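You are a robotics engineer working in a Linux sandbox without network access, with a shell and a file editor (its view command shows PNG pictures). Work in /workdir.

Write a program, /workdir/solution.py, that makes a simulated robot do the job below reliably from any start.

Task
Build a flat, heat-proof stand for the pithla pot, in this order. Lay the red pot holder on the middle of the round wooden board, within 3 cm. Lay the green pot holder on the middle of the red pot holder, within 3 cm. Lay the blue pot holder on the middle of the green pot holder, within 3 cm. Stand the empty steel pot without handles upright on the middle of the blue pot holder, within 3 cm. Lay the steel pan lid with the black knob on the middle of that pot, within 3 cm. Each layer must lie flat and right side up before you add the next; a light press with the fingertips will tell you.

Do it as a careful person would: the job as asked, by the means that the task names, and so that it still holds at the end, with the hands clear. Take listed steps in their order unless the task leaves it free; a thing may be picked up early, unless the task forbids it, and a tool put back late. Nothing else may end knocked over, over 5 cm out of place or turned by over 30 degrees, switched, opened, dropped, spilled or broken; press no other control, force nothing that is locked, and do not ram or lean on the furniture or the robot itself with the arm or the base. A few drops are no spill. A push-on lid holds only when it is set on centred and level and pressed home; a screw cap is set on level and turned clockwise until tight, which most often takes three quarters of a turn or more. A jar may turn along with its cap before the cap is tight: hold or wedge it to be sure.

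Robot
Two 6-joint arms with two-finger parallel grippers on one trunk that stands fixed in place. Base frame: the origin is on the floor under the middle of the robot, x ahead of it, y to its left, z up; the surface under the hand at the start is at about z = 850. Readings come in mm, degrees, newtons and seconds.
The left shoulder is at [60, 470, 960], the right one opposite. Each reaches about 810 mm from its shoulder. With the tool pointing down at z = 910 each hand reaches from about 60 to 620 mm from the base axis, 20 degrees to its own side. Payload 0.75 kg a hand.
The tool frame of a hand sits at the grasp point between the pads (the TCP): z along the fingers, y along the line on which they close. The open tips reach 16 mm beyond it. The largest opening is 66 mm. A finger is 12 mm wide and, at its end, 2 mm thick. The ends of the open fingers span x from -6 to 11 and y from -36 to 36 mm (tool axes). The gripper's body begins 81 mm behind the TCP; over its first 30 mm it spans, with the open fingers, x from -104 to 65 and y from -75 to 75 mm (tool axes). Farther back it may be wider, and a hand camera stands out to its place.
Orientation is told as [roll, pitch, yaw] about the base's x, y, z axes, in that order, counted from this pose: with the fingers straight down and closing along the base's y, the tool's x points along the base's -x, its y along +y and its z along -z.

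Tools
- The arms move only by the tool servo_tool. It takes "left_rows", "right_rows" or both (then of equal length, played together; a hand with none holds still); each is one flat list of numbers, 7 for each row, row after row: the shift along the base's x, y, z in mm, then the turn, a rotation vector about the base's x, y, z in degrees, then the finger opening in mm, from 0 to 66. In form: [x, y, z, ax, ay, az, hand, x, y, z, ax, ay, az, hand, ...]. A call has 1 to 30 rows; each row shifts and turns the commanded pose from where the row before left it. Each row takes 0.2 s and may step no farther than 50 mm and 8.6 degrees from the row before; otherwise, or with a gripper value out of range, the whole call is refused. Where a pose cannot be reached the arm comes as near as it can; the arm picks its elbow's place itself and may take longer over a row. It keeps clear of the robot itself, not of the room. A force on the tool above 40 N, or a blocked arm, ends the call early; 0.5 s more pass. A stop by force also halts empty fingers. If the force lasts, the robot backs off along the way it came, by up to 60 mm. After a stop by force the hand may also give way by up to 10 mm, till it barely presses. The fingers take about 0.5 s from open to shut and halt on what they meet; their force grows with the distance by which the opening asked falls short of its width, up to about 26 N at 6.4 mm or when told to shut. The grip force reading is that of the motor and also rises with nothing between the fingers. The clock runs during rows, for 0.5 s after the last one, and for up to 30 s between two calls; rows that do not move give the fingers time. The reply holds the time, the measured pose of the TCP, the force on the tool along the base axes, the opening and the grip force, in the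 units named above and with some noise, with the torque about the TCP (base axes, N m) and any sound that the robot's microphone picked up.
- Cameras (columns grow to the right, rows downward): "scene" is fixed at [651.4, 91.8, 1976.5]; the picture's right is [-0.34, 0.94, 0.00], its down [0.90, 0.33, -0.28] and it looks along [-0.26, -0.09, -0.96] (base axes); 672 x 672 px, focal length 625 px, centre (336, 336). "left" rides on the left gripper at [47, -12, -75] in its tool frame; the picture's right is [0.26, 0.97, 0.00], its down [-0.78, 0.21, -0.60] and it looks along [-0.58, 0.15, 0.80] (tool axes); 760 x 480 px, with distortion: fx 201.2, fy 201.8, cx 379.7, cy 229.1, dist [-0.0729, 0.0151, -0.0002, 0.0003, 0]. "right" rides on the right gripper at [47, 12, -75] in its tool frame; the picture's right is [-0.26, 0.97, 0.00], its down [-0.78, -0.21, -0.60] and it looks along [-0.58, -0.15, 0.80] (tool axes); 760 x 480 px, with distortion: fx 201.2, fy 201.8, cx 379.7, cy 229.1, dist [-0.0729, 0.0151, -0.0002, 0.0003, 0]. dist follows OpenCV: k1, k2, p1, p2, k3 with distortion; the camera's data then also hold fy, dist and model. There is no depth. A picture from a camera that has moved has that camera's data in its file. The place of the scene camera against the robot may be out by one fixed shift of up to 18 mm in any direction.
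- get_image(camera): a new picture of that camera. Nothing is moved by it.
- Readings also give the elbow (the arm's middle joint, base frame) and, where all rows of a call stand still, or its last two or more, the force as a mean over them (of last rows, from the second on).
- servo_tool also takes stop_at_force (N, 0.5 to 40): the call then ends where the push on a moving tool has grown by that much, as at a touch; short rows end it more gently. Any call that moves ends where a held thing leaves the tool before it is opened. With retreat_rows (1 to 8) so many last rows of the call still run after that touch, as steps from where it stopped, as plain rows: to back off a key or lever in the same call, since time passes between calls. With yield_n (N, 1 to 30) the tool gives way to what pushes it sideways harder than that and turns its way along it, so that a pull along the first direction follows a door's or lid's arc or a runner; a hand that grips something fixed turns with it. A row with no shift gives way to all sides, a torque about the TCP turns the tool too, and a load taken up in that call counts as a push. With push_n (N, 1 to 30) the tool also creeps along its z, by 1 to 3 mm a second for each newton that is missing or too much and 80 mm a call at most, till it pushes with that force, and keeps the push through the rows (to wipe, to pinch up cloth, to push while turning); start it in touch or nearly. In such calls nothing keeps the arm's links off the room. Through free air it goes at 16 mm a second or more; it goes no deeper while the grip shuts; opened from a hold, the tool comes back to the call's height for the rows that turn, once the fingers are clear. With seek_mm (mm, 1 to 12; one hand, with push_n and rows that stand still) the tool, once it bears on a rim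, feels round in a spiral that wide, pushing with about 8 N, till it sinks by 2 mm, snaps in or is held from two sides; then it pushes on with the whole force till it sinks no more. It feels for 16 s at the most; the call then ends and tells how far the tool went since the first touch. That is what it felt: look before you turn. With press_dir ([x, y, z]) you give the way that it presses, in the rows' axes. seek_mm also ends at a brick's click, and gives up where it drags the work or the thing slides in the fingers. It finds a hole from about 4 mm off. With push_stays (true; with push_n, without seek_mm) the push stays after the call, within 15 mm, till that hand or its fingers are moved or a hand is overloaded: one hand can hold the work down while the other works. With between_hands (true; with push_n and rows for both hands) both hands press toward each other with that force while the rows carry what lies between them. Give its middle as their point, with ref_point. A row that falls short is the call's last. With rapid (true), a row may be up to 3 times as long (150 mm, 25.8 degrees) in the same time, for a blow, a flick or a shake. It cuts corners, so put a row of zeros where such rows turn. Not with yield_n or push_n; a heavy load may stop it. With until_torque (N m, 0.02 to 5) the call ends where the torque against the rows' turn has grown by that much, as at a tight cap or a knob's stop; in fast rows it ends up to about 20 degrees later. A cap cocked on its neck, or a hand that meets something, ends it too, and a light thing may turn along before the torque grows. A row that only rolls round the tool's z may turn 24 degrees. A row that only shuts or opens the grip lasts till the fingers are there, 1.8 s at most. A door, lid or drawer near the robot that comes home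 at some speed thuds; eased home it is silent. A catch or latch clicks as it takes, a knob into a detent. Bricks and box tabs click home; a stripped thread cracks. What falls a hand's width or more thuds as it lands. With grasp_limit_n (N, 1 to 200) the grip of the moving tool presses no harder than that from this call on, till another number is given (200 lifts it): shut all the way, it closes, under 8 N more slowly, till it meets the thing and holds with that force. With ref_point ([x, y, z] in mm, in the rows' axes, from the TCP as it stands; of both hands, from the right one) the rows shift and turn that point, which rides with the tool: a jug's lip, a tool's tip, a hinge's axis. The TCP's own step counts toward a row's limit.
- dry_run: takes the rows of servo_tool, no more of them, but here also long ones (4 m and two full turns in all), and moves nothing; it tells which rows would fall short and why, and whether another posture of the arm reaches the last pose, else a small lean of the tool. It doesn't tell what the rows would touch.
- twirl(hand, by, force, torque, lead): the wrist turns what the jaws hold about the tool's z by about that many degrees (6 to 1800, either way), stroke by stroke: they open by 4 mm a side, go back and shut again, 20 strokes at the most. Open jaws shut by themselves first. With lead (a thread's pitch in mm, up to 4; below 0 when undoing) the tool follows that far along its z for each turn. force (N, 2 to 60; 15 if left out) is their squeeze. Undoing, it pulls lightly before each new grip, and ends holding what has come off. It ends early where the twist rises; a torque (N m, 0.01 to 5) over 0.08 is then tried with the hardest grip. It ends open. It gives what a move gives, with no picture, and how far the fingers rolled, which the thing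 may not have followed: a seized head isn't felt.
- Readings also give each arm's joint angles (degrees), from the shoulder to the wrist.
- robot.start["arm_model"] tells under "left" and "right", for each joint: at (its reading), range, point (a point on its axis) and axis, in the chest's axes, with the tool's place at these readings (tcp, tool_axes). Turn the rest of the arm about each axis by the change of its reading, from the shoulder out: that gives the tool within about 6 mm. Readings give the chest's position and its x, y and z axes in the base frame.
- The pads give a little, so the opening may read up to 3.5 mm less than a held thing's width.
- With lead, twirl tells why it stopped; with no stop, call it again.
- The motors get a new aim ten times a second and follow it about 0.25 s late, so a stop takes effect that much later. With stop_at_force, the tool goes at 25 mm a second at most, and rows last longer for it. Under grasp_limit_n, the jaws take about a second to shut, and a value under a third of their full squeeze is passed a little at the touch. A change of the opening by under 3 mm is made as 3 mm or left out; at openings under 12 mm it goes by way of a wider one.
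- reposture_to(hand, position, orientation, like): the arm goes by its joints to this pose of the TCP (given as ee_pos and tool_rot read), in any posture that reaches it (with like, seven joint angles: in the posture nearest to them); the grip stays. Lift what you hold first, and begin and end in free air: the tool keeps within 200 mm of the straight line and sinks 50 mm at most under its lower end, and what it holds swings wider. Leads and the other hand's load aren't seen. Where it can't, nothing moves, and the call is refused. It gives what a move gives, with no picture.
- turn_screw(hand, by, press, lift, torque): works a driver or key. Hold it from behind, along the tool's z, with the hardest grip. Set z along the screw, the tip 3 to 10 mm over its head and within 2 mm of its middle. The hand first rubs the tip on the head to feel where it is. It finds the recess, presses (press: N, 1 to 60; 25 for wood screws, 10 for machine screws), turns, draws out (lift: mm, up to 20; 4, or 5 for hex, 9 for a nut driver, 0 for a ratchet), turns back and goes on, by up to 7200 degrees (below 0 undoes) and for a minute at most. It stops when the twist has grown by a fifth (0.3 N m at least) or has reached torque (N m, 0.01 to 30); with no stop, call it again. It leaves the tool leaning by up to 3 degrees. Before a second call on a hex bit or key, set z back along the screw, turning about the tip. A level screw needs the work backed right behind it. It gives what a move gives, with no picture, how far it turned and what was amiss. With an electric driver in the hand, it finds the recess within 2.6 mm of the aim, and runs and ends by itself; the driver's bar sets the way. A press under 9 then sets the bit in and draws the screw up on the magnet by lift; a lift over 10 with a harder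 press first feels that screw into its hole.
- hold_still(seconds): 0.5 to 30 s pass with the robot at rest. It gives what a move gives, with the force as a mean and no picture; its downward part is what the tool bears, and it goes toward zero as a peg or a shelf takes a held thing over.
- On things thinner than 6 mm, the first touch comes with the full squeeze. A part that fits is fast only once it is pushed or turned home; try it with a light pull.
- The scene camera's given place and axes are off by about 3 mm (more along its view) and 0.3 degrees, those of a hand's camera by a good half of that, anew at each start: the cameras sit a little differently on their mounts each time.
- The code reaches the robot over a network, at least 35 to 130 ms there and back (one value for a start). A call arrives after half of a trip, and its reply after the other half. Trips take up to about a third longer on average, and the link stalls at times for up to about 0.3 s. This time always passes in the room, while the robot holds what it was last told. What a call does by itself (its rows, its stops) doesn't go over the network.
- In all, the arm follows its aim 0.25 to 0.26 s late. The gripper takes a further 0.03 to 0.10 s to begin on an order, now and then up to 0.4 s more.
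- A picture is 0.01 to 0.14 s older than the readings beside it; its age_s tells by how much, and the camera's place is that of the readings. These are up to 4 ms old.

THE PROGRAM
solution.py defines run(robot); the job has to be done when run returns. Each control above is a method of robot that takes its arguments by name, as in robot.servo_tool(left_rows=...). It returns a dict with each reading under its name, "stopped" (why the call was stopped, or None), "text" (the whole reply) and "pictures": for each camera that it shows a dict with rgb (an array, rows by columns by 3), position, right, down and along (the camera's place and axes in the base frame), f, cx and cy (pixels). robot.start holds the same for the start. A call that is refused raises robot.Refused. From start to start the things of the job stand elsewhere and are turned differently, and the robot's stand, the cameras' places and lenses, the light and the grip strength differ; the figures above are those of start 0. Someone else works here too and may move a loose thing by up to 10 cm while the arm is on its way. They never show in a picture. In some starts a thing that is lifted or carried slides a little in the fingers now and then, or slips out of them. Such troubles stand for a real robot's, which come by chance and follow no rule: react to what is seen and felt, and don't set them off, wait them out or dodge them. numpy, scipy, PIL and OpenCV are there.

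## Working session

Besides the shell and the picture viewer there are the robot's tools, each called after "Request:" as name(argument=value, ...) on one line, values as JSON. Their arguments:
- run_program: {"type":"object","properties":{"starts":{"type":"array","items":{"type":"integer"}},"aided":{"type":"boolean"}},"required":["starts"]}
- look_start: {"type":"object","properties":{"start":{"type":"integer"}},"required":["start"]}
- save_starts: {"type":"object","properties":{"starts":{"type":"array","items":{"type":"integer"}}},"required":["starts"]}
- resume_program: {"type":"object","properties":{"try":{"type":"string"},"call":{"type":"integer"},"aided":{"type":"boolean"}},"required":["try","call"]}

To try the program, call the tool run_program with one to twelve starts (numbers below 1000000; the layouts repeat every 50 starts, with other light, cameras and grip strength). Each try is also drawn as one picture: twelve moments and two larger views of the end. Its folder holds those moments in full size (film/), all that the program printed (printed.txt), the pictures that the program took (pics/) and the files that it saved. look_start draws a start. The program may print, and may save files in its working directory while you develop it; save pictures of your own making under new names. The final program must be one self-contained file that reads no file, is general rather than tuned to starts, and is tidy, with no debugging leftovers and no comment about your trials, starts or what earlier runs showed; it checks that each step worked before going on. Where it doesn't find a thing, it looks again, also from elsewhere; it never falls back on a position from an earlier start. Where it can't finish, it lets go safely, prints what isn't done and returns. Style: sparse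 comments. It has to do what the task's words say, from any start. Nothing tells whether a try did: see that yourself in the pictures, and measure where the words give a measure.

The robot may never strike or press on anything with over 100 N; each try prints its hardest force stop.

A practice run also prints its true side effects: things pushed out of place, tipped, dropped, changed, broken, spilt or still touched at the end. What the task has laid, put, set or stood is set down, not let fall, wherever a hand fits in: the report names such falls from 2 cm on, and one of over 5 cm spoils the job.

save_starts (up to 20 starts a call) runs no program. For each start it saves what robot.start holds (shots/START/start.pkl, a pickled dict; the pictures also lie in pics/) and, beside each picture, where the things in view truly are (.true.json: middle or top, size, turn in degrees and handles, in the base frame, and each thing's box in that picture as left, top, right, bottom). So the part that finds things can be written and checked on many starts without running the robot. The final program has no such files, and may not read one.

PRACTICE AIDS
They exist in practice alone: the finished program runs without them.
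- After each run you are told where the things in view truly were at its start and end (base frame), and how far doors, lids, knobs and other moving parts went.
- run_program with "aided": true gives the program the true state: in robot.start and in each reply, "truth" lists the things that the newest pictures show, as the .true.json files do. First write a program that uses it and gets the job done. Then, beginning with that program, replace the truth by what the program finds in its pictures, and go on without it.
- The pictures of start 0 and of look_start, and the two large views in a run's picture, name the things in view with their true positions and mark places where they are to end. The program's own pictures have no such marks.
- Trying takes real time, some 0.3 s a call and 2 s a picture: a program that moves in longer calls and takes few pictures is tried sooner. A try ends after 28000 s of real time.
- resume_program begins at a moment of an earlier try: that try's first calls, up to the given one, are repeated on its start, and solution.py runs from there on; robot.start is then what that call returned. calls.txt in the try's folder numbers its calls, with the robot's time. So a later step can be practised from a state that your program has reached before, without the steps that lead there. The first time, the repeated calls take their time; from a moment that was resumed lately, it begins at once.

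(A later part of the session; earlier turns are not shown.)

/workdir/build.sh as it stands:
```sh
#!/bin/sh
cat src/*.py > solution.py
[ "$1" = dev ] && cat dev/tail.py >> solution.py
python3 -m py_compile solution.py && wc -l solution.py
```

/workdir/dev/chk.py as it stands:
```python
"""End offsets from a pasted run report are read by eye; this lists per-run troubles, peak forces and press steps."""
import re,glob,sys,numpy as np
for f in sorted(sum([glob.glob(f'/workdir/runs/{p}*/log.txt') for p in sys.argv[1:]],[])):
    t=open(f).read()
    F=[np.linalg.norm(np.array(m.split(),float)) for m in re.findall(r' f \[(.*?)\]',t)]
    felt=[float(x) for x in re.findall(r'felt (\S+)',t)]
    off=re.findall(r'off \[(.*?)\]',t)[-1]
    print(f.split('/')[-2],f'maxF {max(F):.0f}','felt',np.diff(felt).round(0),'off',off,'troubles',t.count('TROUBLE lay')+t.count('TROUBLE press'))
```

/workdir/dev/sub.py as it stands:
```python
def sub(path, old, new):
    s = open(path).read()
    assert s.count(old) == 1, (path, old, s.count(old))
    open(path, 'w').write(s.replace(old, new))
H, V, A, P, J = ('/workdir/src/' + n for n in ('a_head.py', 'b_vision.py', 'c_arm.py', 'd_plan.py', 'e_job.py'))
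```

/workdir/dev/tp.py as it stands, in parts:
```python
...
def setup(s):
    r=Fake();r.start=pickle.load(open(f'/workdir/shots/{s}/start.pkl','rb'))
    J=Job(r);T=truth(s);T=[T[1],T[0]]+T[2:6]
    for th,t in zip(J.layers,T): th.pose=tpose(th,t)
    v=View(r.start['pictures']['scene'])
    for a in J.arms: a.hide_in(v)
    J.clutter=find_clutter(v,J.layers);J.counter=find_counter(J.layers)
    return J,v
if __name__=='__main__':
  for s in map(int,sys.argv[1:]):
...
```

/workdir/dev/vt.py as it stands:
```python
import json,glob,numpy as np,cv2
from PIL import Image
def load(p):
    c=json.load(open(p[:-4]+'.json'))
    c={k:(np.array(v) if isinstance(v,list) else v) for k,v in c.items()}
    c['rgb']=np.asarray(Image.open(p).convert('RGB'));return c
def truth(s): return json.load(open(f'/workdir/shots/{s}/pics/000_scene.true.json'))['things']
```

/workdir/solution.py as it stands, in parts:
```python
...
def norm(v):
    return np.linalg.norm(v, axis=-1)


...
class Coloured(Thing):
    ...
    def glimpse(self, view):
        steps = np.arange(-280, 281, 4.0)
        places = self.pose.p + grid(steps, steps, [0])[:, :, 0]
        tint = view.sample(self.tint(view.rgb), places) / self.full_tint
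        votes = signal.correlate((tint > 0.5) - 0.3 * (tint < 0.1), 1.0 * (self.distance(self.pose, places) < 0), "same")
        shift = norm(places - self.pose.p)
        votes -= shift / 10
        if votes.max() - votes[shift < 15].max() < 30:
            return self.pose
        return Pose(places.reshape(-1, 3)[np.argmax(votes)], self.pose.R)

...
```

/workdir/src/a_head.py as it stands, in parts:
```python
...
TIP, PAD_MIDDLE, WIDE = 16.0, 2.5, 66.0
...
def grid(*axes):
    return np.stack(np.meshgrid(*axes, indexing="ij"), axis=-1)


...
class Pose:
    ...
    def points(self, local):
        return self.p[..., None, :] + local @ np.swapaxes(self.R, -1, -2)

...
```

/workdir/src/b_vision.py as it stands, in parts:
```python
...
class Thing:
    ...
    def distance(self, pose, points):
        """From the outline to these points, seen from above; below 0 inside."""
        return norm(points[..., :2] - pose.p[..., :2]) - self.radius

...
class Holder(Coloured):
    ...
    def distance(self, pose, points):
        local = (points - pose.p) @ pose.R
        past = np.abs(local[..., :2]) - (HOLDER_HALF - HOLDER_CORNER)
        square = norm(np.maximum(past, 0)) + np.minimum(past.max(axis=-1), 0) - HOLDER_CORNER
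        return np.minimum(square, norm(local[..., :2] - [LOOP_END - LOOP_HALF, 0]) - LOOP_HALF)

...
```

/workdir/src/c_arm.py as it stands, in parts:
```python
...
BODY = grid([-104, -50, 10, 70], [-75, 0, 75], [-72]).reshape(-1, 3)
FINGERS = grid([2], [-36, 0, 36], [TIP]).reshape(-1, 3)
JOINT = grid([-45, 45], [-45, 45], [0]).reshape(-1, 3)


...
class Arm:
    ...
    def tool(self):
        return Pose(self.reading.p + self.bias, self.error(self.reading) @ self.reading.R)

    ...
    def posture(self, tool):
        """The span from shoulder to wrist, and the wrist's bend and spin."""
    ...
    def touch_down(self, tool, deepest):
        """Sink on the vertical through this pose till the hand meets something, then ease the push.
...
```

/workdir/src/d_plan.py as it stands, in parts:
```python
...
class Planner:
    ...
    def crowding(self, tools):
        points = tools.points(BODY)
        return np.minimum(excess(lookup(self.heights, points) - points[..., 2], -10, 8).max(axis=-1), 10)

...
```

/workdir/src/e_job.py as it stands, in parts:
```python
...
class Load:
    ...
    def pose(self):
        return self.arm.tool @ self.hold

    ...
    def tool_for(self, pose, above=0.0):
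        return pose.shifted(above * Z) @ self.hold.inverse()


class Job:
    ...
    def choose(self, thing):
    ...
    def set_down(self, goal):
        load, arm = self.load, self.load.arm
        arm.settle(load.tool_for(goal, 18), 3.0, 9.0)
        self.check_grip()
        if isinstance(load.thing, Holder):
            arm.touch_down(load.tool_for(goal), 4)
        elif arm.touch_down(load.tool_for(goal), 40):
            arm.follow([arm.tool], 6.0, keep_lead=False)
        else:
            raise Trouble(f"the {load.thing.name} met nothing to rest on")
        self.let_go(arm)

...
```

```bash
cd /workdir/dev && cat > tclear.py <<'EOF'
from tp import *
from multiprocessing import Pool
def finger(opening):
    pts=[]
    for z in np.arange(16,-50,-3.):
        k=(17-z)/59
        for x in np.linspace(-8-20*k,12+17*k,5):
            for y in (0,4+22*k):
                for s in (1,-1): pts.append((x,s*(opening/2+y),z))
    return np.array(pts)
def gap(J,th,tool):
    P=tool.points(finger(th.gape)); best=99
    for o in J.layers:
        if o is th: continue
        q=P[P[:,2]<o.top-1]
        if len(q): best=min(best,o.distance(o.pose,q).min())
    return best
def one(s):
    J,v=setup(s);out=[]
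    for base,th in zip(J.layers,J.layers[1:]):
        for k in range(4):
            try: J.built=J.layers.index(th);m=J.choose(th)
            except Stuck as e: out.append((s,th.name[:3],'STUCK',99,-99,0));break
            g=th.pose@m.grip
            out.append((s,th.name[:3],'stack' if m.onto_stack else 'relay',round(m.cost),round(gap(J,th,g)),round(m.arm.posture(g)[0])))
            th.pose=m.goal
            if m.onto_stack:break
    return out
if __name__=='__main__':
    R=sum(Pool(8).map(one,range(40)),[])
    g=np.array([r[4] for r in R]); print(len(R),'moves; gap <0:',(g<0).sum(),'<5:',(g<5).sum(),'<10:',(g<10).sum(),'mean cost',np.mean([r[3] for r in R]).round(1),'max',max(r[3] for r in R),'span>560',sum(r[5]>560 for r in R))
    print([r for r in R if r[4]<5])
EOF
nproc; time OMP_NUM_THREADS=1 OPENBLAS_NUM_THREADS=1 python3 tclear.py
```

```text
2
255 moves; gap <0: 1 <5: 5 <10: 11 mean cost 6.8 max 44 span>560 1
[(14, 'blu', 'stack', 9, -2, 529), (17, 'gre', 'relay', 17, 3, 533), (17, 'gre', 'stack', 7, 0, 509), (20, 'red', 'stack', 1, 1, 417), (30, 'blu', 'stack', 4, 0, 538)]
real	1m0.556s
user	1m50.242s
sys	0m6.161s
```

```bash
cd /workdir/dev && python3 - <<'EOF'
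from sub import *
sub(A,'FINGERS = grid([2], [-36, 0, 36], [TIP]).reshape(-1, 3)\n','FINGERS = grid([2], [-36, 0, 36], [TIP]).reshape(-1, 3)\nSHANKS = grid([-18, 20], [-32, 0, 32], [-10, -28]).reshape(-1, 3)\n')
sub(P,'        points = tools.points(BODY)\n','        points = tools.points(np.vstack([BODY, SHANKS]))\n')
sub(J,'arm.touch_down(load.tool_for(goal), 4)','arm.touch_down(load.tool_for(goal), 2)')
EOF
time OMP_NUM_THREADS=1 OPENBLAS_NUM_THREADS=1 python3 tclear.py
```

```text
254 moves; gap <0: 0 <5: 2 <10: 7 mean cost 6.9 max 44 span>560 1
[(17, 'gre', 'relay', 17, 3, 533), (20, 'red', 'stack', 9, 1, 417)]
real	1m10.212s
user	2m3.915s
sys	0m10.581s
```

```bash
cd /workdir/dev && python3 - <<'EOF'
from sub import *
sub(V,'''        votes = signal.correlate((tint > 0.5) - 0.3 * (tint < 0.1), 1.0 * (self.distance(self.pose, places) < 0), "same")
        shift = norm(places - self.pose.p)
        votes -= shift / 10
''','''        shape, shift = 1.0 * (self.distance(self.pose, places) < 0), norm(places - self.pose.p)
        votes = signal.correlate((tint > 0.5) - 0.3 * (tint < 0.1), shape, "same") - shift / 10
''')
EOF
cd .. && ./build.sh && awk 'length>120{print FILENAME": "FNR}' solution.py; python3 -m pyflakes solution.py 2>&1 | head; ./build.sh dev
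```

```text
1160 solution.py
python3.13: No module named pyflakes
1249 solution.py
```

Request:
run_program(starts=[65,66,67,68,69,70,71,72,73,74,75,76], aided=true)

```text
start 65: the program ran to its end; ended at 458 s after 473 calls; force stops 0; side effects: none; picture: runs/024_start65/film.png
truly, at the start (base frame, mm): pot holder middle [351.0, 420.0, 856.0], turned 87.0 degrees; round rolling board middle [370.0, 120.0, 861.0], turned -90.0 degrees; pot holder middle [322.0, -146.0, 856.0], turned -14.0 degrees; pot holder middle [437.0, -421.0, 856.0], turned -1.0 degrees; small steel pot middle [602.0, -116.0, 894.0], turned -9.0 degrees; steel pan lid middle [590.0, 340.0, 870.0], turned -90.0 degrees; top brown cabinet drawer middle [521.0, 150.0, 728.0], slid to 0.0 (shut 0.0, open 575.0); chopped coriander bowl middle [655.0, -340.0, 868.0], turned -90.0 degrees
truly, at the end (base frame, mm): pot holder middle [327.0, 189.0, 878.0], turned 86.0 degrees; round rolling board middle [331.0, 182.0, 861.0], turned -92.0 degrees; pot holder middle [329.0, 189.0, 888.0], turned 57.0 degrees; pot holder middle [333.0, 187.0, 899.0], turned 30.0 degrees; small steel pot middle [331.0, 185.0, 947.0], turned -13.0 degrees; steel pan lid middle [334.0, 187.0, 1011.0], turned -88.0 degrees
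truly, parts that move: top brown cabinet drawer slides from 0 (shut) to 575 (open) mm: 0 at the start, 0 to 0 on the way, 0 at the end; second brown cabinet drawer slides from 0 (shut) to 575 (open) mm: 0 at the start, 0 to 0 on the way, 0 at the end
[19] choose red p left cost 3 lean 0 camx 1.0 stack [336.8 177.  878. ]
[85] choose green right cost 8 lean 0 camx -1.0 relay [340. -80. 856.]
[130] choose green left cost 3 lean 0 camx 1.0 stack [336.  174.5 888.5]
[196] choose blue  right cost 9 lean 0 camx -1.0 relay [340. -80. 856.]
[239] choose blue  left cost 3 lean 0 camx 1.0 stack [337.5 175.4 899. ]
[302] choose steel right cost 9 lean 20 camx 0.5 relay [360. -40. 938.]
[346] choose steel left cost 2 lean 12 camx 0.9 stack [336.3 177.9 991.5]
[415] choose pan l left cost 3 lean 20 camx -0.9 stack [332.2 178.6 992.5]
Done: each layer lies flat on the middle of the one below.

start 66: the program ran to its end; ended at 482 s after 430 calls; force stops 0; side effects: none; picture: runs/024_start66/film.png
truly, at the start (base frame, mm): pot holder middle [404.0, 484.0, 856.0], turned 91.0 degrees; round rolling board middle [369.0, 127.0, 861.0], turned -89.0 degrees; pot holder middle [400.0, -120.0, 856.0], turned -90.0 degrees; pot holder middle [420.0, -319.0, 856.0], turned -92.0 degrees; small steel pot middle [708.0, -156.0, 894.0], turned 99.0 degrees; steel pan lid middle [640.0, 340.0, 870.0], turned -90.0 degrees; top brown cabinet drawer middle [571.0, 150.0, 728.0], slid to 0.0 (shut 0.0, open 575.0)
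truly, at the end (base frame, mm): pot holder middle [360.0, 118.0, 878.0], turned 86.0 degrees; round rolling board middle [369.0, 122.0, 861.0], turned -87.0 degrees; pot holder middle [366.0, 110.0, 888.0], turned 144.0 degrees; pot holder middle [370.0, 110.0, 899.0], turned 177.0 degrees; small steel pot middle [364.0, 109.0, 947.0], turned 140.0 degrees; steel pan lid middle [364.0, 111.0, 1011.0], turned -87.0 degrees
truly, parts that move: top brown cabinet drawer slides from 0 (shut) to 575 (open) mm: 0 at the start, 0 to 0 on the way, 0 at the end; second brown cabinet drawer slides from 0 (shut) to 575 (open) mm: 0 at the start, 0 to 0 on the way, 0 at the end
[20] choose red p left cost 1 lean 0 camx 1.0 stack [372.3 126.6 878. ]
[87] choose green right cost 21 lean 15 camx -1.0 relay [ 420. -100.  856.]
[132] choose green right cost 8 lean 15 camx 1.0 stack [370.  125.9 888.5]
Trying again: the green pot holder is not where it was
[139] choose green right cost 60 lean 0 camx -1.0 relay [ 500. -100.  856.]
[181] choose green right cost 8 lean 15 camx 1.0 stack [370.  125.9 888.5]
[245] choose blue  right cost 10 lean 15 camx -1.0 stack [362.2 124.7 899. ]
[313] choose steel right cost 33 lean 30 camx 0.5 stack [365.2 118.8 991.5]
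[372] choose pan l left cost 3 lean 20 camx -0.9 stack [362.4 108.8 992.5]
Done: each layer lies flat on the middle of the one below.

start 67: the program ran to its end; ended at 446 s after 442 calls; force stops 0; side effects: none; picture: runs/024_start67/film.png
truly, at the start (base frame, mm): pot holder middle [327.0, 367.0, 856.0], turned -13.0 degrees; round rolling board middle [370.0, 120.0, 861.0], turned -90.0 degrees; pot holder middle [350.0, -120.0, 856.0], turned -90.0 degrees; pot holder middle [335.0, -337.0, 856.0], turned -92.0 degrees; small steel pot middle [554.0, -198.0, 894.0], turned 1.0 degrees; steel pan lid middle [590.0, 340.0, 870.0], turned -90.0 degrees; chopped coriander bowl middle [655.0, -340.0, 868.0], turned -90.0 degrees
truly, at the end (base frame, mm): pot holder middle [362.0, 129.0, 878.0], turned -11.0 degrees; round rolling board middle [369.0, 120.0, 861.0], turned -90.0 degrees; pot holder middle [367.0, 127.0, 889.0], turned 18.0 degrees; pot holder middle [373.0, 125.0, 899.0], turned -15.0 degrees; small steel pot middle [367.0, 114.0, 947.0], turned 26.0 degrees; steel pan lid middle [365.0, 112.0, 1011.0], turned -89.0 degrees
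[19] choose red p left cost 1 lean 0 camx -1.0 stack [359.8 110.6 878. ]
[85] choose green right cost 15 lean 0 camx -1.0 relay [ 300. -140.  856.]
[130] choose green left cost 7 lean 15 camx -1.0 stack [360.  110.5 888.5]
[196] choose blue  right cost 15 lean 0 camx -1.0 relay [ 300. -140.  856.]
[245] choose blue  left cost 8 lean 15 camx 1.0 stack [351.2 111.6 899. ]
[314] choose steel right cost 10 lean 30 camx 0.7 stack [360.5 116.5 991.5]
[383] choose pan l left cost 2 lean 20 camx -0.8 stack [357.5 109.7 992.5]
Done: each layer lies flat on the middle of the one below.

start 68: the program ran to its end; ended at 511 s after 518 calls; force stops 0; side effects: none; picture: runs/024_start68/film.png
truly, at the start (base frame, mm): pot holder middle [351.0, 421.0, 856.0], turned -3.0 degrees; round rolling board middle [318.0, 176.0, 861.0], turned -88.0 degrees; pot holder middle [350.0, -70.0, 856.0], turned -90.0 degrees; pot holder middle [368.0, -279.0, 856.0], turned 90.0 degrees; small steel pot middle [557.0, -77.0, 894.0], turned -176.0 degrees; steel pan lid middle [590.0, 390.0, 870.0], turned -90.0 degrees; top brown cabinet drawer middle [521.0, 200.0, 728.0], slid to 0.0 (shut 0.0, open 575.0)
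truly, at the end (base frame, mm): pot holder middle [315.0, 188.0, 878.0], turned 7.0 degrees; round rolling board middle [317.0, 176.0, 861.0], turned -87.0 degrees; pot holder middle [326.0, 194.0, 889.0], turned 33.0 degrees; pot holder middle [328.0, 185.0, 899.0], turned 71.0 degrees; small steel pot middle [336.0, 187.0, 947.0], turned 171.0 degrees; steel pan lid middle [332.0, 192.0, 1011.0], turned -93.0 degrees; chopped green chilli bowl middle [340.0, -540.0, 868.0], turned -90.0 degrees
truly, parts that move: top brown cabinet drawer slides from 0 (shut) to 575 (open) mm: 0 at the start, 0 to 0 on the way, 0 at the end; second brown cabinet drawer slides from 0 (shut) to 575 (open) mm: 0 at the start, 0 to 0 on the way, 0 at the end
[19] choose red p left cost 1 lean 0 camx -1.0 stack [309.3 180.  878. ]
[84] choose green right cost 17 lean 15 camx -1.0 relay [320. -60. 856.]
[127] choose green left cost 2 lean 0 camx 1.0 stack [311.5 181.5 888.5]
Trying again: the left arm was stopped: stopped in row 1 (left hand): the held thing left the tool; the commanded pose is now the measured one
[151] choose green left cost 8 lean 15 camx 1.0 stack [311.5 181.5 888.5]
[221] choose blue  right cost 8 lean 0 camx -1.0 relay [340. -60. 856.]
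[262] choose blue  left cost 2 lean 0 camx -1.0 stack [315.3 188.4 899. ]
[329] choose steel right cost 8 lean 12 camx 0.7 relay [320. -40. 938.]
[369] choose steel left cost 1 lean 12 camx 0.9 stack [314.6 189.7 991.5]
Trying again: the left arm was stopped: stopped in row 1 (left hand): the held thing left the tool; the commanded pose is now the measured one
[388] choose steel left cost 1 lean 12 camx 0.3 stack [319.6 193.3 991.5]
[469] choose pan l left cost 2 lean 20 camx -0.9 stack [328.1 194.9 992.5]
Done: each layer lies flat on the middle of the one below.

start 69: the program ran to its end; ended at 322 s after 315 calls; force stops 0; side effects: none; picture: runs/024_start69/film.png
truly, at the start (base frame, mm): pot holder middle [320.0, 452.0, 856.0], turned 167.0 degrees; round rolling board middle [370.0, 70.0, 861.0], turned -90.0 degrees; pot holder middle [365.0, -168.0, 856.0], turned -96.0 degrees; pot holder middle [422.0, -424.0, 856.0], turned 1.0 degrees; small steel pot middle [602.0, -121.0, 894.0], turned -86.0 degrees; steel pan lid middle [590.0, 290.0, 870.0], turned -90.0 degrees
truly, at the end (base frame, mm): pot holder middle [364.0, 68.0, 878.0], turned 122.0 degrees; round rolling board middle [371.0, 68.0, 861.0], turned -89.0 degrees; pot holder middle [363.0, 70.0, 888.0], turned 145.0 degrees; pot holder middle [361.0, 68.0, 899.0], turned 119.0 degrees; small steel pot middle [366.0, 68.0, 947.0], turned -64.0 degrees; steel pan lid middle [364.0, 72.0, 1011.0], turned -89.0 degrees
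truly, parts that move: top brown cabinet drawer slides from 0 (shut) to 575 (open) mm: 0 at the start, 0 to 0 on the way, 0 at the end
[19] choose red p left cost 1 lean 0 camx -1.0 stack [373.9  76.  878. ]
[80] choose green right cost 7 lean 0 camx 1.0 stack [372.5  77.9 888.5]
[142] choose blue  right cost 7 lean 15 camx -1.0 stack [372.7  77.5 899. ]
[207] choose steel right cost 5 lean 20 camx 0.7 stack [365.2  76.8 991.5]
[262] choose pan l left cost 3 lean 20 camx -0.7 stack [367.5  70.3 992.5]
Done: each layer lies flat on the middle of the one below.

start 70: the program ran to its end; ended at 355 s after 346 calls; force stops 0; side effects: none; picture: runs/024_start70/film.png
truly, at the start (base frame, mm): pot holder middle [350.0, 360.0, 856.0], turned -90.0 degrees; round rolling board middle [333.0, 103.0, 861.0], turned 179.0 degrees; pot holder middle [350.0, -120.0, 856.0], turned -90.0 degrees; pot holder middle [306.0, -396.0, 856.0], turned 86.0 degrees; small steel pot middle [595.0, -122.0, 894.0], turned -110.0 degrees; steel pan lid middle [590.0, 340.0, 870.0], turned -90.0 degrees; chopped coriander bowl middle [655.0, -340.0, 868.0], turned -90.0 degrees
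truly, at the end (base frame, mm): pot holder middle [338.0, 111.0, 878.0], turned -87.0 degrees; round rolling board middle [333.0, 103.0, 861.0], turned 179.0 degrees; pot holder middle [323.0, 102.0, 888.0], turned 142.0 degrees; pot holder middle [324.0, 100.0, 899.0], turned 146.0 degrees; small steel pot middle [322.0, 98.0, 947.0], turned -86.0 degrees; steel pan lid middle [324.0, 101.0, 1011.0], turned -90.0 degrees
truly, parts that move: pot cupboard drawer slides from 0 (shut) to 575 (open) mm: 0 at the start, 0 to 0 on the way, 0 at the end; top brown cabinet drawer slides from 0 (shut) to 575 (open) mm: 0 at the start, 0 to 0 on the way, 0 at the end
[19] choose red p left cost 7 lean 15 camx 1.0 stack [325.   98.5 878. ]
[85] choose green right cost 11 lean 0 camx 1.0 stack [332.5 109.1 888.5]
[146] choose blue  right cost 19 lean 0 camx 1.0 stack [330.5 106.9 899. ]
[210] choose steel right cost 5 lean 20 camx 0.7 stack [325.5 100.9 991.5]
[276] choose pan l left cost 2 lean 20 camx -0.8 stack [321.8  94.2 992.5]
Trying again: the left arm was stopped: stopped in row 5 (left hand): the held thing left the tool; the commanded pose is now the measured one
[293] choose pan l left cost 2 lean 20 camx -0.5 stack [321.9  94.3 992.5]
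Done: each layer lies flat on the middle of the one below.

start 71: the program ran to its end; ended at 400 s after 383 calls; force stops 0; side effects: none; picture: runs/024_start71/film.png
truly, at the start (base frame, mm): pot holder middle [324.0, 352.0, 856.0], turned 12.0 degrees; round rolling board middle [370.0, 70.0, 861.0], turned -90.0 degrees; pot holder middle [350.0, -170.0, 856.0], turned -90.0 degrees; pot holder middle [425.0, -419.0, 856.0], turned 0.0 degrees; small steel pot middle [599.0, -67.0, 894.0], turned -109.0 degrees; steel pan lid middle [590.0, 290.0, 870.0], turned -90.0 degrees; top brown cabinet drawer middle [521.0, 100.0, 728.0], slid to 0.0 (shut 0.0, open 575.0)
truly, at the end (base frame, mm): pot holder middle [425.0, 68.0, 878.0], turned -4.0 degrees; round rolling board middle [432.0, 64.0, 861.0], turned -91.0 degrees; pot holder middle [422.0, 55.0, 888.0], turned 144.0 degrees; pot holder middle [423.0, 54.0, 899.0], turned 180.0 degrees; small steel pot middle [421.0, 61.0, 947.0], turned -106.0 degrees; steel pan lid middle [420.0, 65.0, 1011.0], turned -90.0 degrees
truly, parts that move: top brown cabinet drawer slides from 0 (shut) to 575 (open) mm: 0 at the start, 0 to 0 on the way, 0 at the end; second brown cabinet drawer slides from 0 (shut) to 575 (open) mm: 0 at the start, 0 to 0 on the way, 0 at the end
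[20] choose red p left cost 1 lean 0 camx -1.0 stack [426.7  62.7 878. ]
[82] choose green right cost 15 lean 0 camx 1.0 relay [ 340. -180.  856.]
[129] choose green right cost 9 lean 15 camx 1.0 stack [428.7  73.  888.5]
[205] choose blue  right cost 9 lean 15 camx -1.0 stack [421.3  72.2 899. ]
[269] choose steel right cost 11 lean 30 camx 0.7 stack [416.   68.3 991.5]
[334] choose pan l left cost 5 lean 35 camx -0.4 stack [417.2  65.5 992.5]
Done: each layer lies flat on the middle of the one below.

start 72: the program ran to its end; ended at 358 s after 353 calls; force stops 0; side effects: none; picture: runs/024_start72/film.png
truly, at the start (base frame, mm): pot holder middle [320.0, 353.0, 856.0], turned 97.0 degrees; round rolling board middle [370.0, 120.0, 861.0], turned -90.0 degrees; pot holder middle [382.0, -138.0, 856.0], turned 89.0 degrees; pot holder middle [374.0, -355.0, 856.0], turned 5.0 degrees; small steel pot middle [598.0, -130.0, 894.0], turned -164.0 degrees; steel pan lid middle [590.0, 340.0, 870.0], turned -90.0 degrees
truly, at the end (base frame, mm): pot holder middle [362.0, 118.0, 878.0], turned 84.0 degrees; round rolling board middle [370.0, 120.0, 861.0], turned -90.0 degrees; pot holder middle [369.0, 111.0, 888.0], turned 142.0 degrees; pot holder middle [372.0, 113.0, 899.0], turned 175.0 degrees; small steel pot middle [369.0, 113.0, 947.0], turned -154.0 degrees; steel pan lid middle [371.0, 112.0, 1011.0], turned -89.0 degrees; chopped green chilli bowl middle [340.0, -590.0, 868.0], turned -90.0 degrees
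truly, parts that move: top brown cabinet drawer slides from 0 (shut) to 575 (open) mm: 0 at the start, 0 to 0 on the way, 0 at the end; second brown cabinet drawer slides from 0 (shut) to 575 (open) mm: 0 at the start, 0 to 0 on the way, 0 at the end
[21] choose red p left cost 4 lean 0 camx -1.0 stack [367.9 124.8 878. ]
[84] choose green right cost 9 lean 15 camx 1.0 stack [366.7 130.5 888.5]
[143] choose blue  right cost 10 lean 15 camx -1.0 stack [360.9 130.9 899. ]
[229] choose steel right cost 10 lean 30 camx 0.9 stack [363.  123.8 991.5]
[297] choose pan l left cost 2 lean 20 camx -0.8 stack [364.  117.  992.5]
Done: each layer lies flat on the middle of the one below.

start 73: the program ran to its end; ended at 366 s after 329 calls; force stops 0; side effects: none; picture: runs/024_start73/film.png
truly, at the start (base frame, mm): pot holder middle [311.0, 347.0, 856.0], turned 3.0 degrees; round rolling board middle [370.0, 70.0, 861.0], turned -90.0 degrees; pot holder middle [366.0, -164.0, 856.0], turned -84.0 degrees; pot holder middle [421.0, -428.0, 856.0], turned 4.0 degrees; small steel pot middle [593.0, -190.0, 894.0], turned 6.0 degrees; steel pan lid middle [590.0, 290.0, 870.0], turned -90.0 degrees; chopped coriander bowl middle [655.0, -390.0, 868.0], turned -90.0 degrees; top brown cabinet drawer middle [521.0, 100.0, 728.0], slid to 0.0 (shut 0.0, open 575.0)
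truly, at the end (base frame, mm): pot holder middle [366.0, 78.0, 878.0], turned 0.0 degrees; round rolling board middle [369.0, 70.0, 861.0], turned -90.0 degrees; pot holder middle [363.0, 70.0, 888.0], turned 146.0 degrees; pot holder middle [362.0, 71.0, 899.0], turned 118.0 degrees; small steel pot middle [364.0, 70.0, 947.0], turned 6.0 degrees; steel pan lid middle [364.0, 72.0, 1011.0], turned -106.0 degrees
truly, parts that move: top brown cabinet drawer slides from 0 (shut) to 575 (open) mm: 0 at the start, 0 to 0 on the way, 0 at the end
[20] choose red p left cost 1 lean 0 camx -1.0 stack [365.2  64.9 878. ]
Trying again: the red pot holder is not where it was
[28] choose red p left cost 1 lean 0 camx -1.0 stack [365.2  64.9 878. ]
[88] choose green right cost 7 lean 0 camx 1.0 stack [366.6  75.4 888.5]
[153] choose blue  right cost 7 lean 15 camx -1.0 stack [370.9  75.  899. ]
[219] choose steel right cost 4 lean 20 camx 0.9 stack [362.5  74.1 991.5]
[280] choose pan l left cost 3 lean 20 camx -0.7 stack [360.7  69.1 992.5]
Done: each layer lies flat on the middle of the one below.

start 74: the program ran to its end; ended at 396 s after 394 calls; force stops 0; side effects: none; picture: runs/024_start74/film.png
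truly, at the start (base frame, mm): pot holder middle [332.0, 446.0, 856.0], turned 161.0 degrees; round rolling board middle [370.0, 120.0, 861.0], turned -90.0 degrees; pot holder middle [315.0, -154.0, 856.0], turned 178.0 degrees; pot holder middle [323.0, -435.0, 856.0], turned -89.0 degrees; small steel pot middle [570.0, -182.0, 894.0], turned -99.0 degrees; steel pan lid middle [590.0, 340.0, 870.0], turned -90.0 degrees; top brown cabinet drawer middle [521.0, 150.0, 728.0], slid to 0.0 (shut 0.0, open 575.0)
truly, at the end (base frame, mm): pot holder middle [367.0, 115.0, 878.0], turned 137.0 degrees; round rolling board middle [370.0, 120.0, 861.0], turned -90.0 degrees; pot holder middle [373.0, 117.0, 888.0], turned 167.0 degrees; pot holder middle [373.0, 116.0, 899.0], turned 134.0 degrees; small steel pot middle [373.0, 126.0, 947.0], turned -94.0 degrees; steel pan lid middle [371.0, 132.0, 1011.0], turned -91.0 degrees
truly, parts that move: top brown cabinet drawer slides from 0 (shut) to 575 (open) mm: 0 at the start, 0 to 0 on the way, 0 at the end; second brown cabinet drawer slides from 0 (shut) to 575 (open) mm: 0 at the start, 0 to 0 on the way, 0 at the end
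[21] choose red p left cost 1 lean 0 camx -1.0 stack [373.7 117.6 878. ]
[87] choose green right cost 8 lean 15 camx 1.0 stack [371.9 120.4 888.5]
[157] choose blue  right cost 10 lean 15 camx -1.0 stack [379.1 119.4 899. ]
[229] choose steel right cost 10 lean 12 camx 0.7 relay [ 320. -120.  938.]
[278] choose steel left cost 5 lean 20 camx 0.9 stack [377.7 115.5 991.5]
[337] choose pan l left cost 3 lean 20 camx -0.9 stack [376.5 119.8 992.5]
Done: each layer lies flat on the middle of the one below.

start 75: the program ran to its end; ended at 489 s after 481 calls; force stops 0; side effects: none; picture: runs/024_start75/film.png
truly, at the start (base frame, mm): pot holder middle [339.0, 465.0, 856.0], turned -82.0 degrees; round rolling board middle [331.0, 207.0, 861.0], turned -88.0 degrees; pot holder middle [324.0, -131.0, 856.0], turned 98.0 degrees; pot holder middle [385.0, -430.0, 856.0], turned -89.0 degrees; small steel pot middle [599.0, -125.0, 894.0], turned -70.0 degrees; steel pan lid middle [621.0, 328.0, 870.0], turned -177.0 degrees; top brown cabinet drawer middle [521.0, 150.0, 728.0], slid to 0.0 (shut 0.0, open 575.0)
truly, at the end (base frame, mm): pot holder middle [332.0, 213.0, 878.0], turned -75.0 degrees; round rolling board middle [331.0, 207.0, 861.0], turned -87.0 degrees; pot holder middle [323.0, 210.0, 888.0], turned 76.0 degrees; pot holder middle [326.0, 205.0, 899.0], turned 106.0 degrees; small steel pot middle [330.0, 209.0, 947.0], turned -71.0 degrees; steel pan lid middle [327.0, 211.0, 1011.0], turned -178.0 degrees
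truly, parts that move: top brown cabinet drawer slides from 0 (shut) to 575 (open) mm: 0 at the start, 0 to 0 on the way, 0 at the end; second brown cabinet drawer slides from 0 (shut) to 575 (open) mm: 0 at the start, 0 to 0 on the way, 0 at the end
[19] choose red p left cost 1 lean 0 camx -1.0 stack [332.4 204.1 878. ]
[80] choose green right cost 8 lean 0 camx -1.0 relay [340. -40. 856.]
[125] choose green left cost 2 lean 0 camx -1.0 stack [338.8 205.8 888.5]
[189] choose blue  right cost 9 lean 0 camx -1.0 relay [340. -40. 856.]
[240] choose blue  left cost 2 lean 0 camx -1.0 stack [341.7 208.  899. ]
[301] choose steel right cost 9 lean 20 camx 0.5 relay [320. -40. 938.]
[351] choose steel left cost 1 lean 12 camx 0.9 stack [339.  205.9 991.5]
[416] choose pan l left cost 3 lean 20 camx -0.9 stack [336.1 206.9 992.5]
Done: each layer lies flat on the middle of the one below.

start 76: the program ran to its end; ended at 349 s after 342 calls; force stops 0; side effects: none; picture: runs/024_start76/film.png
truly, at the start (base frame, mm): pot holder middle [324.0, 352.0, 856.0], turned 23.0 degrees; round rolling board middle [370.0, 70.0, 861.0], turned -90.0 degrees; pot holder middle [350.0, -170.0, 856.0], turned -90.0 degrees; pot holder middle [412.0, -415.0, 856.0], turned -176.0 degrees; small steel pot middle [570.0, -189.0, 894.0], turned -78.0 degrees; steel pan lid middle [590.0, 290.0, 870.0], turned -90.0 degrees; top brown cabinet drawer middle [521.0, 100.0, 728.0], slid to 0.0 (shut 0.0, open 575.0)
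truly, at the end (base frame, mm): pot holder middle [371.0, 76.0, 878.0], turned 14.0 degrees; round rolling board middle [370.0, 70.0, 861.0], turned -90.0 degrees; pot holder middle [369.0, 59.0, 888.0], turned 147.0 degrees; pot holder middle [375.0, 57.0, 899.0], turned 177.0 degrees; small steel pot middle [369.0, 58.0, 947.0], turned -77.0 degrees; steel pan lid middle [365.0, 61.0, 1011.0], turned -90.0 degrees
truly, parts that move: top brown cabinet drawer slides from 0 (shut) to 575 (open) mm: 0 at the start, 0 to 0 on the way, 0 at the end
[19] choose red p left cost 1 lean 0 camx 1.0 stack [370.7  64.5 878. ]
[82] choose green right cost 7 lean 0 camx 1.0 stack [371.8  76.3 888.5]
[149] choose blue  right cost 6 lean 15 camx -1.0 stack [368.7  74.  899. ]
[224] choose steel right cost 4 lean 20 camx 0.9 stack [374.8  65.7 991.5]
[289] choose pan l left cost 4 lean 20 camx -0.7 stack [371.   57.3 992.5]
Done: each layer lies flat on the middle of the one below.
```

```bash
cd /workdir && python3 dev/chk.py 024; python3 dev/st12.py 024 | sed -n '1p;$p' ; python3 dev/st12.py 024 | awk '$1=="swing" && $4>-12 && $4<12 && $6<7' | head -4; grep -n -B14 "TROUBLE carry\|TROUBLE lay" runs/024_start68/log.txt | tail -18 | cut -c1-170
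```

```text
024_start65 maxF 29 felt [10. 10.  9. 90. 38.] off 5.7 7.5 4.1 8.8 4.9 troubles 0
024_start66 maxF 36 felt [11. 10. 10. 88. 40.] off  8.1  7.9  5.9 15.9  3.1 troubles 1
024_start67 maxF 31 felt [10. 10. 10. 85. 42.] off  6.9  9.2 11.  13.   0.2 troubles 0
024_start68 maxF 30 felt [10. 10. 11. 88. 39.] off  6.3  6.6 13.3 13.9  9.1 troubles 2
024_start69 maxF 27 felt [11. 10. 11. 88. 39.] off 6.1 5.3 6.4 9.7 7.9 troubles 0
024_start70 maxF 29 felt [10. 10. 10. 87. 41.] off  8.5 12.8  2.6 13.1  2.9 troubles 1
024_start71 maxF 30 felt [10. 11. 10. 84. 43.] off  5.9 14.1  9.1  8.6  3.6 troubles 0
024_start72 maxF 34 felt [10. 10. 11. 88. 39.] off  7.2  6.9  5.4 12.5  2.4 troubles 0
024_start73 maxF 27 felt [10. 11. 10. 88. 39.] off  5.8 13.2  7.1 10.2  3.7 troubles 1
024_start74 maxF 27 felt [11. 11.  9. 90. 39.] off 7.1 7.6 5.6 8.7 8.2 troubles 0
024_start75 maxF 28 felt [10. 10. 10. 88. 39.] off  9.9 13.7  4.6  8.3  4.  troubles 0
024_start76 maxF 31 felt [10. 10. 10. 86. 42.] off  7.1 13.4  9.2 14.7  7.3 troubles 0
47
relay 11 [1.3 3.1 5.9] drop [-2.6 -1.8  0.3  1.8  2.5]
swing 9 yaw 3 drop -0.5 f 0 fmax 15 024_start67 green left cost 7 lean 15 camx -1.0 stack [360.  110.5 888.5]
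swing 6 yaw -4 drop -0.7 f 8 fmax 8 024_start76 blue  right cost 6 lean 15 camx -1.0 stack [368.7  74.  899. ]
swing 6 yaw 0 drop -2.7 f 2 fmax 13 024_start68 green right cost 17 lean 15 camx -1.0 relay [320. -60. 856.]
swing 6 yaw 0 drop -0.6 f -0 fmax 20 024_start66 red p left cost 1 lean 0 camx 1.0 stack [372.3 126.6 878. ]
222:TROUBLE lay the left arm was stopped: stopped in row 1 (left hand): the held thing left the tool; the commanded pose is now the measured one
--
575-  [376] l p [284.8  -0.2 917.3] lead [ -0.3   1.6 -12.5] [ 0.2 -1.5  0.4] op 56.0 f [ 0.1 -1.3  6.7] [498.8  59.5  89.5] 
576-  [377] l p [285.3  -0.1 915. ] lead [ -0.8   1.5 -10.2] [ 0.3 -1.5  0.3] op 5.8 f [-1.3  3.   4.3] [497.9  59.   89.4] 
577-  [378] l p [283.5   3.9 927.5] lead [ 1.  -2.5 12.3] [-1.9 -2.4  0.2] op 5.8 f [-1.3  4.8 -8.8] [506.3  64.3  89.7] 
578-  [379] l p [285.2  -0.6 941. ] lead [ 1.1 -2.  21.3] [-2.9 -2.9  0. ] op 5.8 f [  1.9  -3.3 -10.6] [510.8  65.2  89.6] 
579-MEASURE_HOLD
580-  [380] PIC 76 left truth [320.0, -53.0, 923.0] yaw -175.0 tilt 4 z [873.0, 973.0]
581-  => measure_hold hold [-0.1 71.9 -6.8] lean [-4.1 -1.5  0. ] pose [314.9 -45.1 965.3] op 5.8
582-  [381] PIC 77 scene truth [320.0, -53.0, 923.0] yaw -175.0 tilt 4 z [873.0, 973.0]
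583-CARRY
584-  [382] l p [ 288.7   18.3 1009.8] lead [-3.1  6.4 12.1] [-1.9 -2.3  0.1] op 10.1 f [  9.3 -21.2   0.7] [535.4  80.3  91.3] 
585-MEASURE_HOLD
586-  [383] PIC 78 left truth [319.0, -30.0, 973.0] yaw -174.0 tilt 12 z [909.0, 1036.0]
587-  => measure_hold hold [-0.1 71.9 -6.8] lean [-0.8 -0.6  0. ] pose [ 318.8  -27.1 1030.2] op 10.1
588-  [384] l p [ 286.4   24.8 1014.7] lead [0. 0. 0.] [0. 0. 0.] op 0.0 f [-5.7 12.3 -7.5] [532.   80.5  91.3] stopped in row 1 (left hand): the held thing left the tool
589:TROUBLE carry the left arm was stopped: stopped in row 1 (left hand): the held thing left the tool; the commanded pose is now the measured one
590:TROUBLE lay the left arm was stopped: stopped in row 1 (left hand): the held thing left the tool; the commanded pose is now the measured one
```

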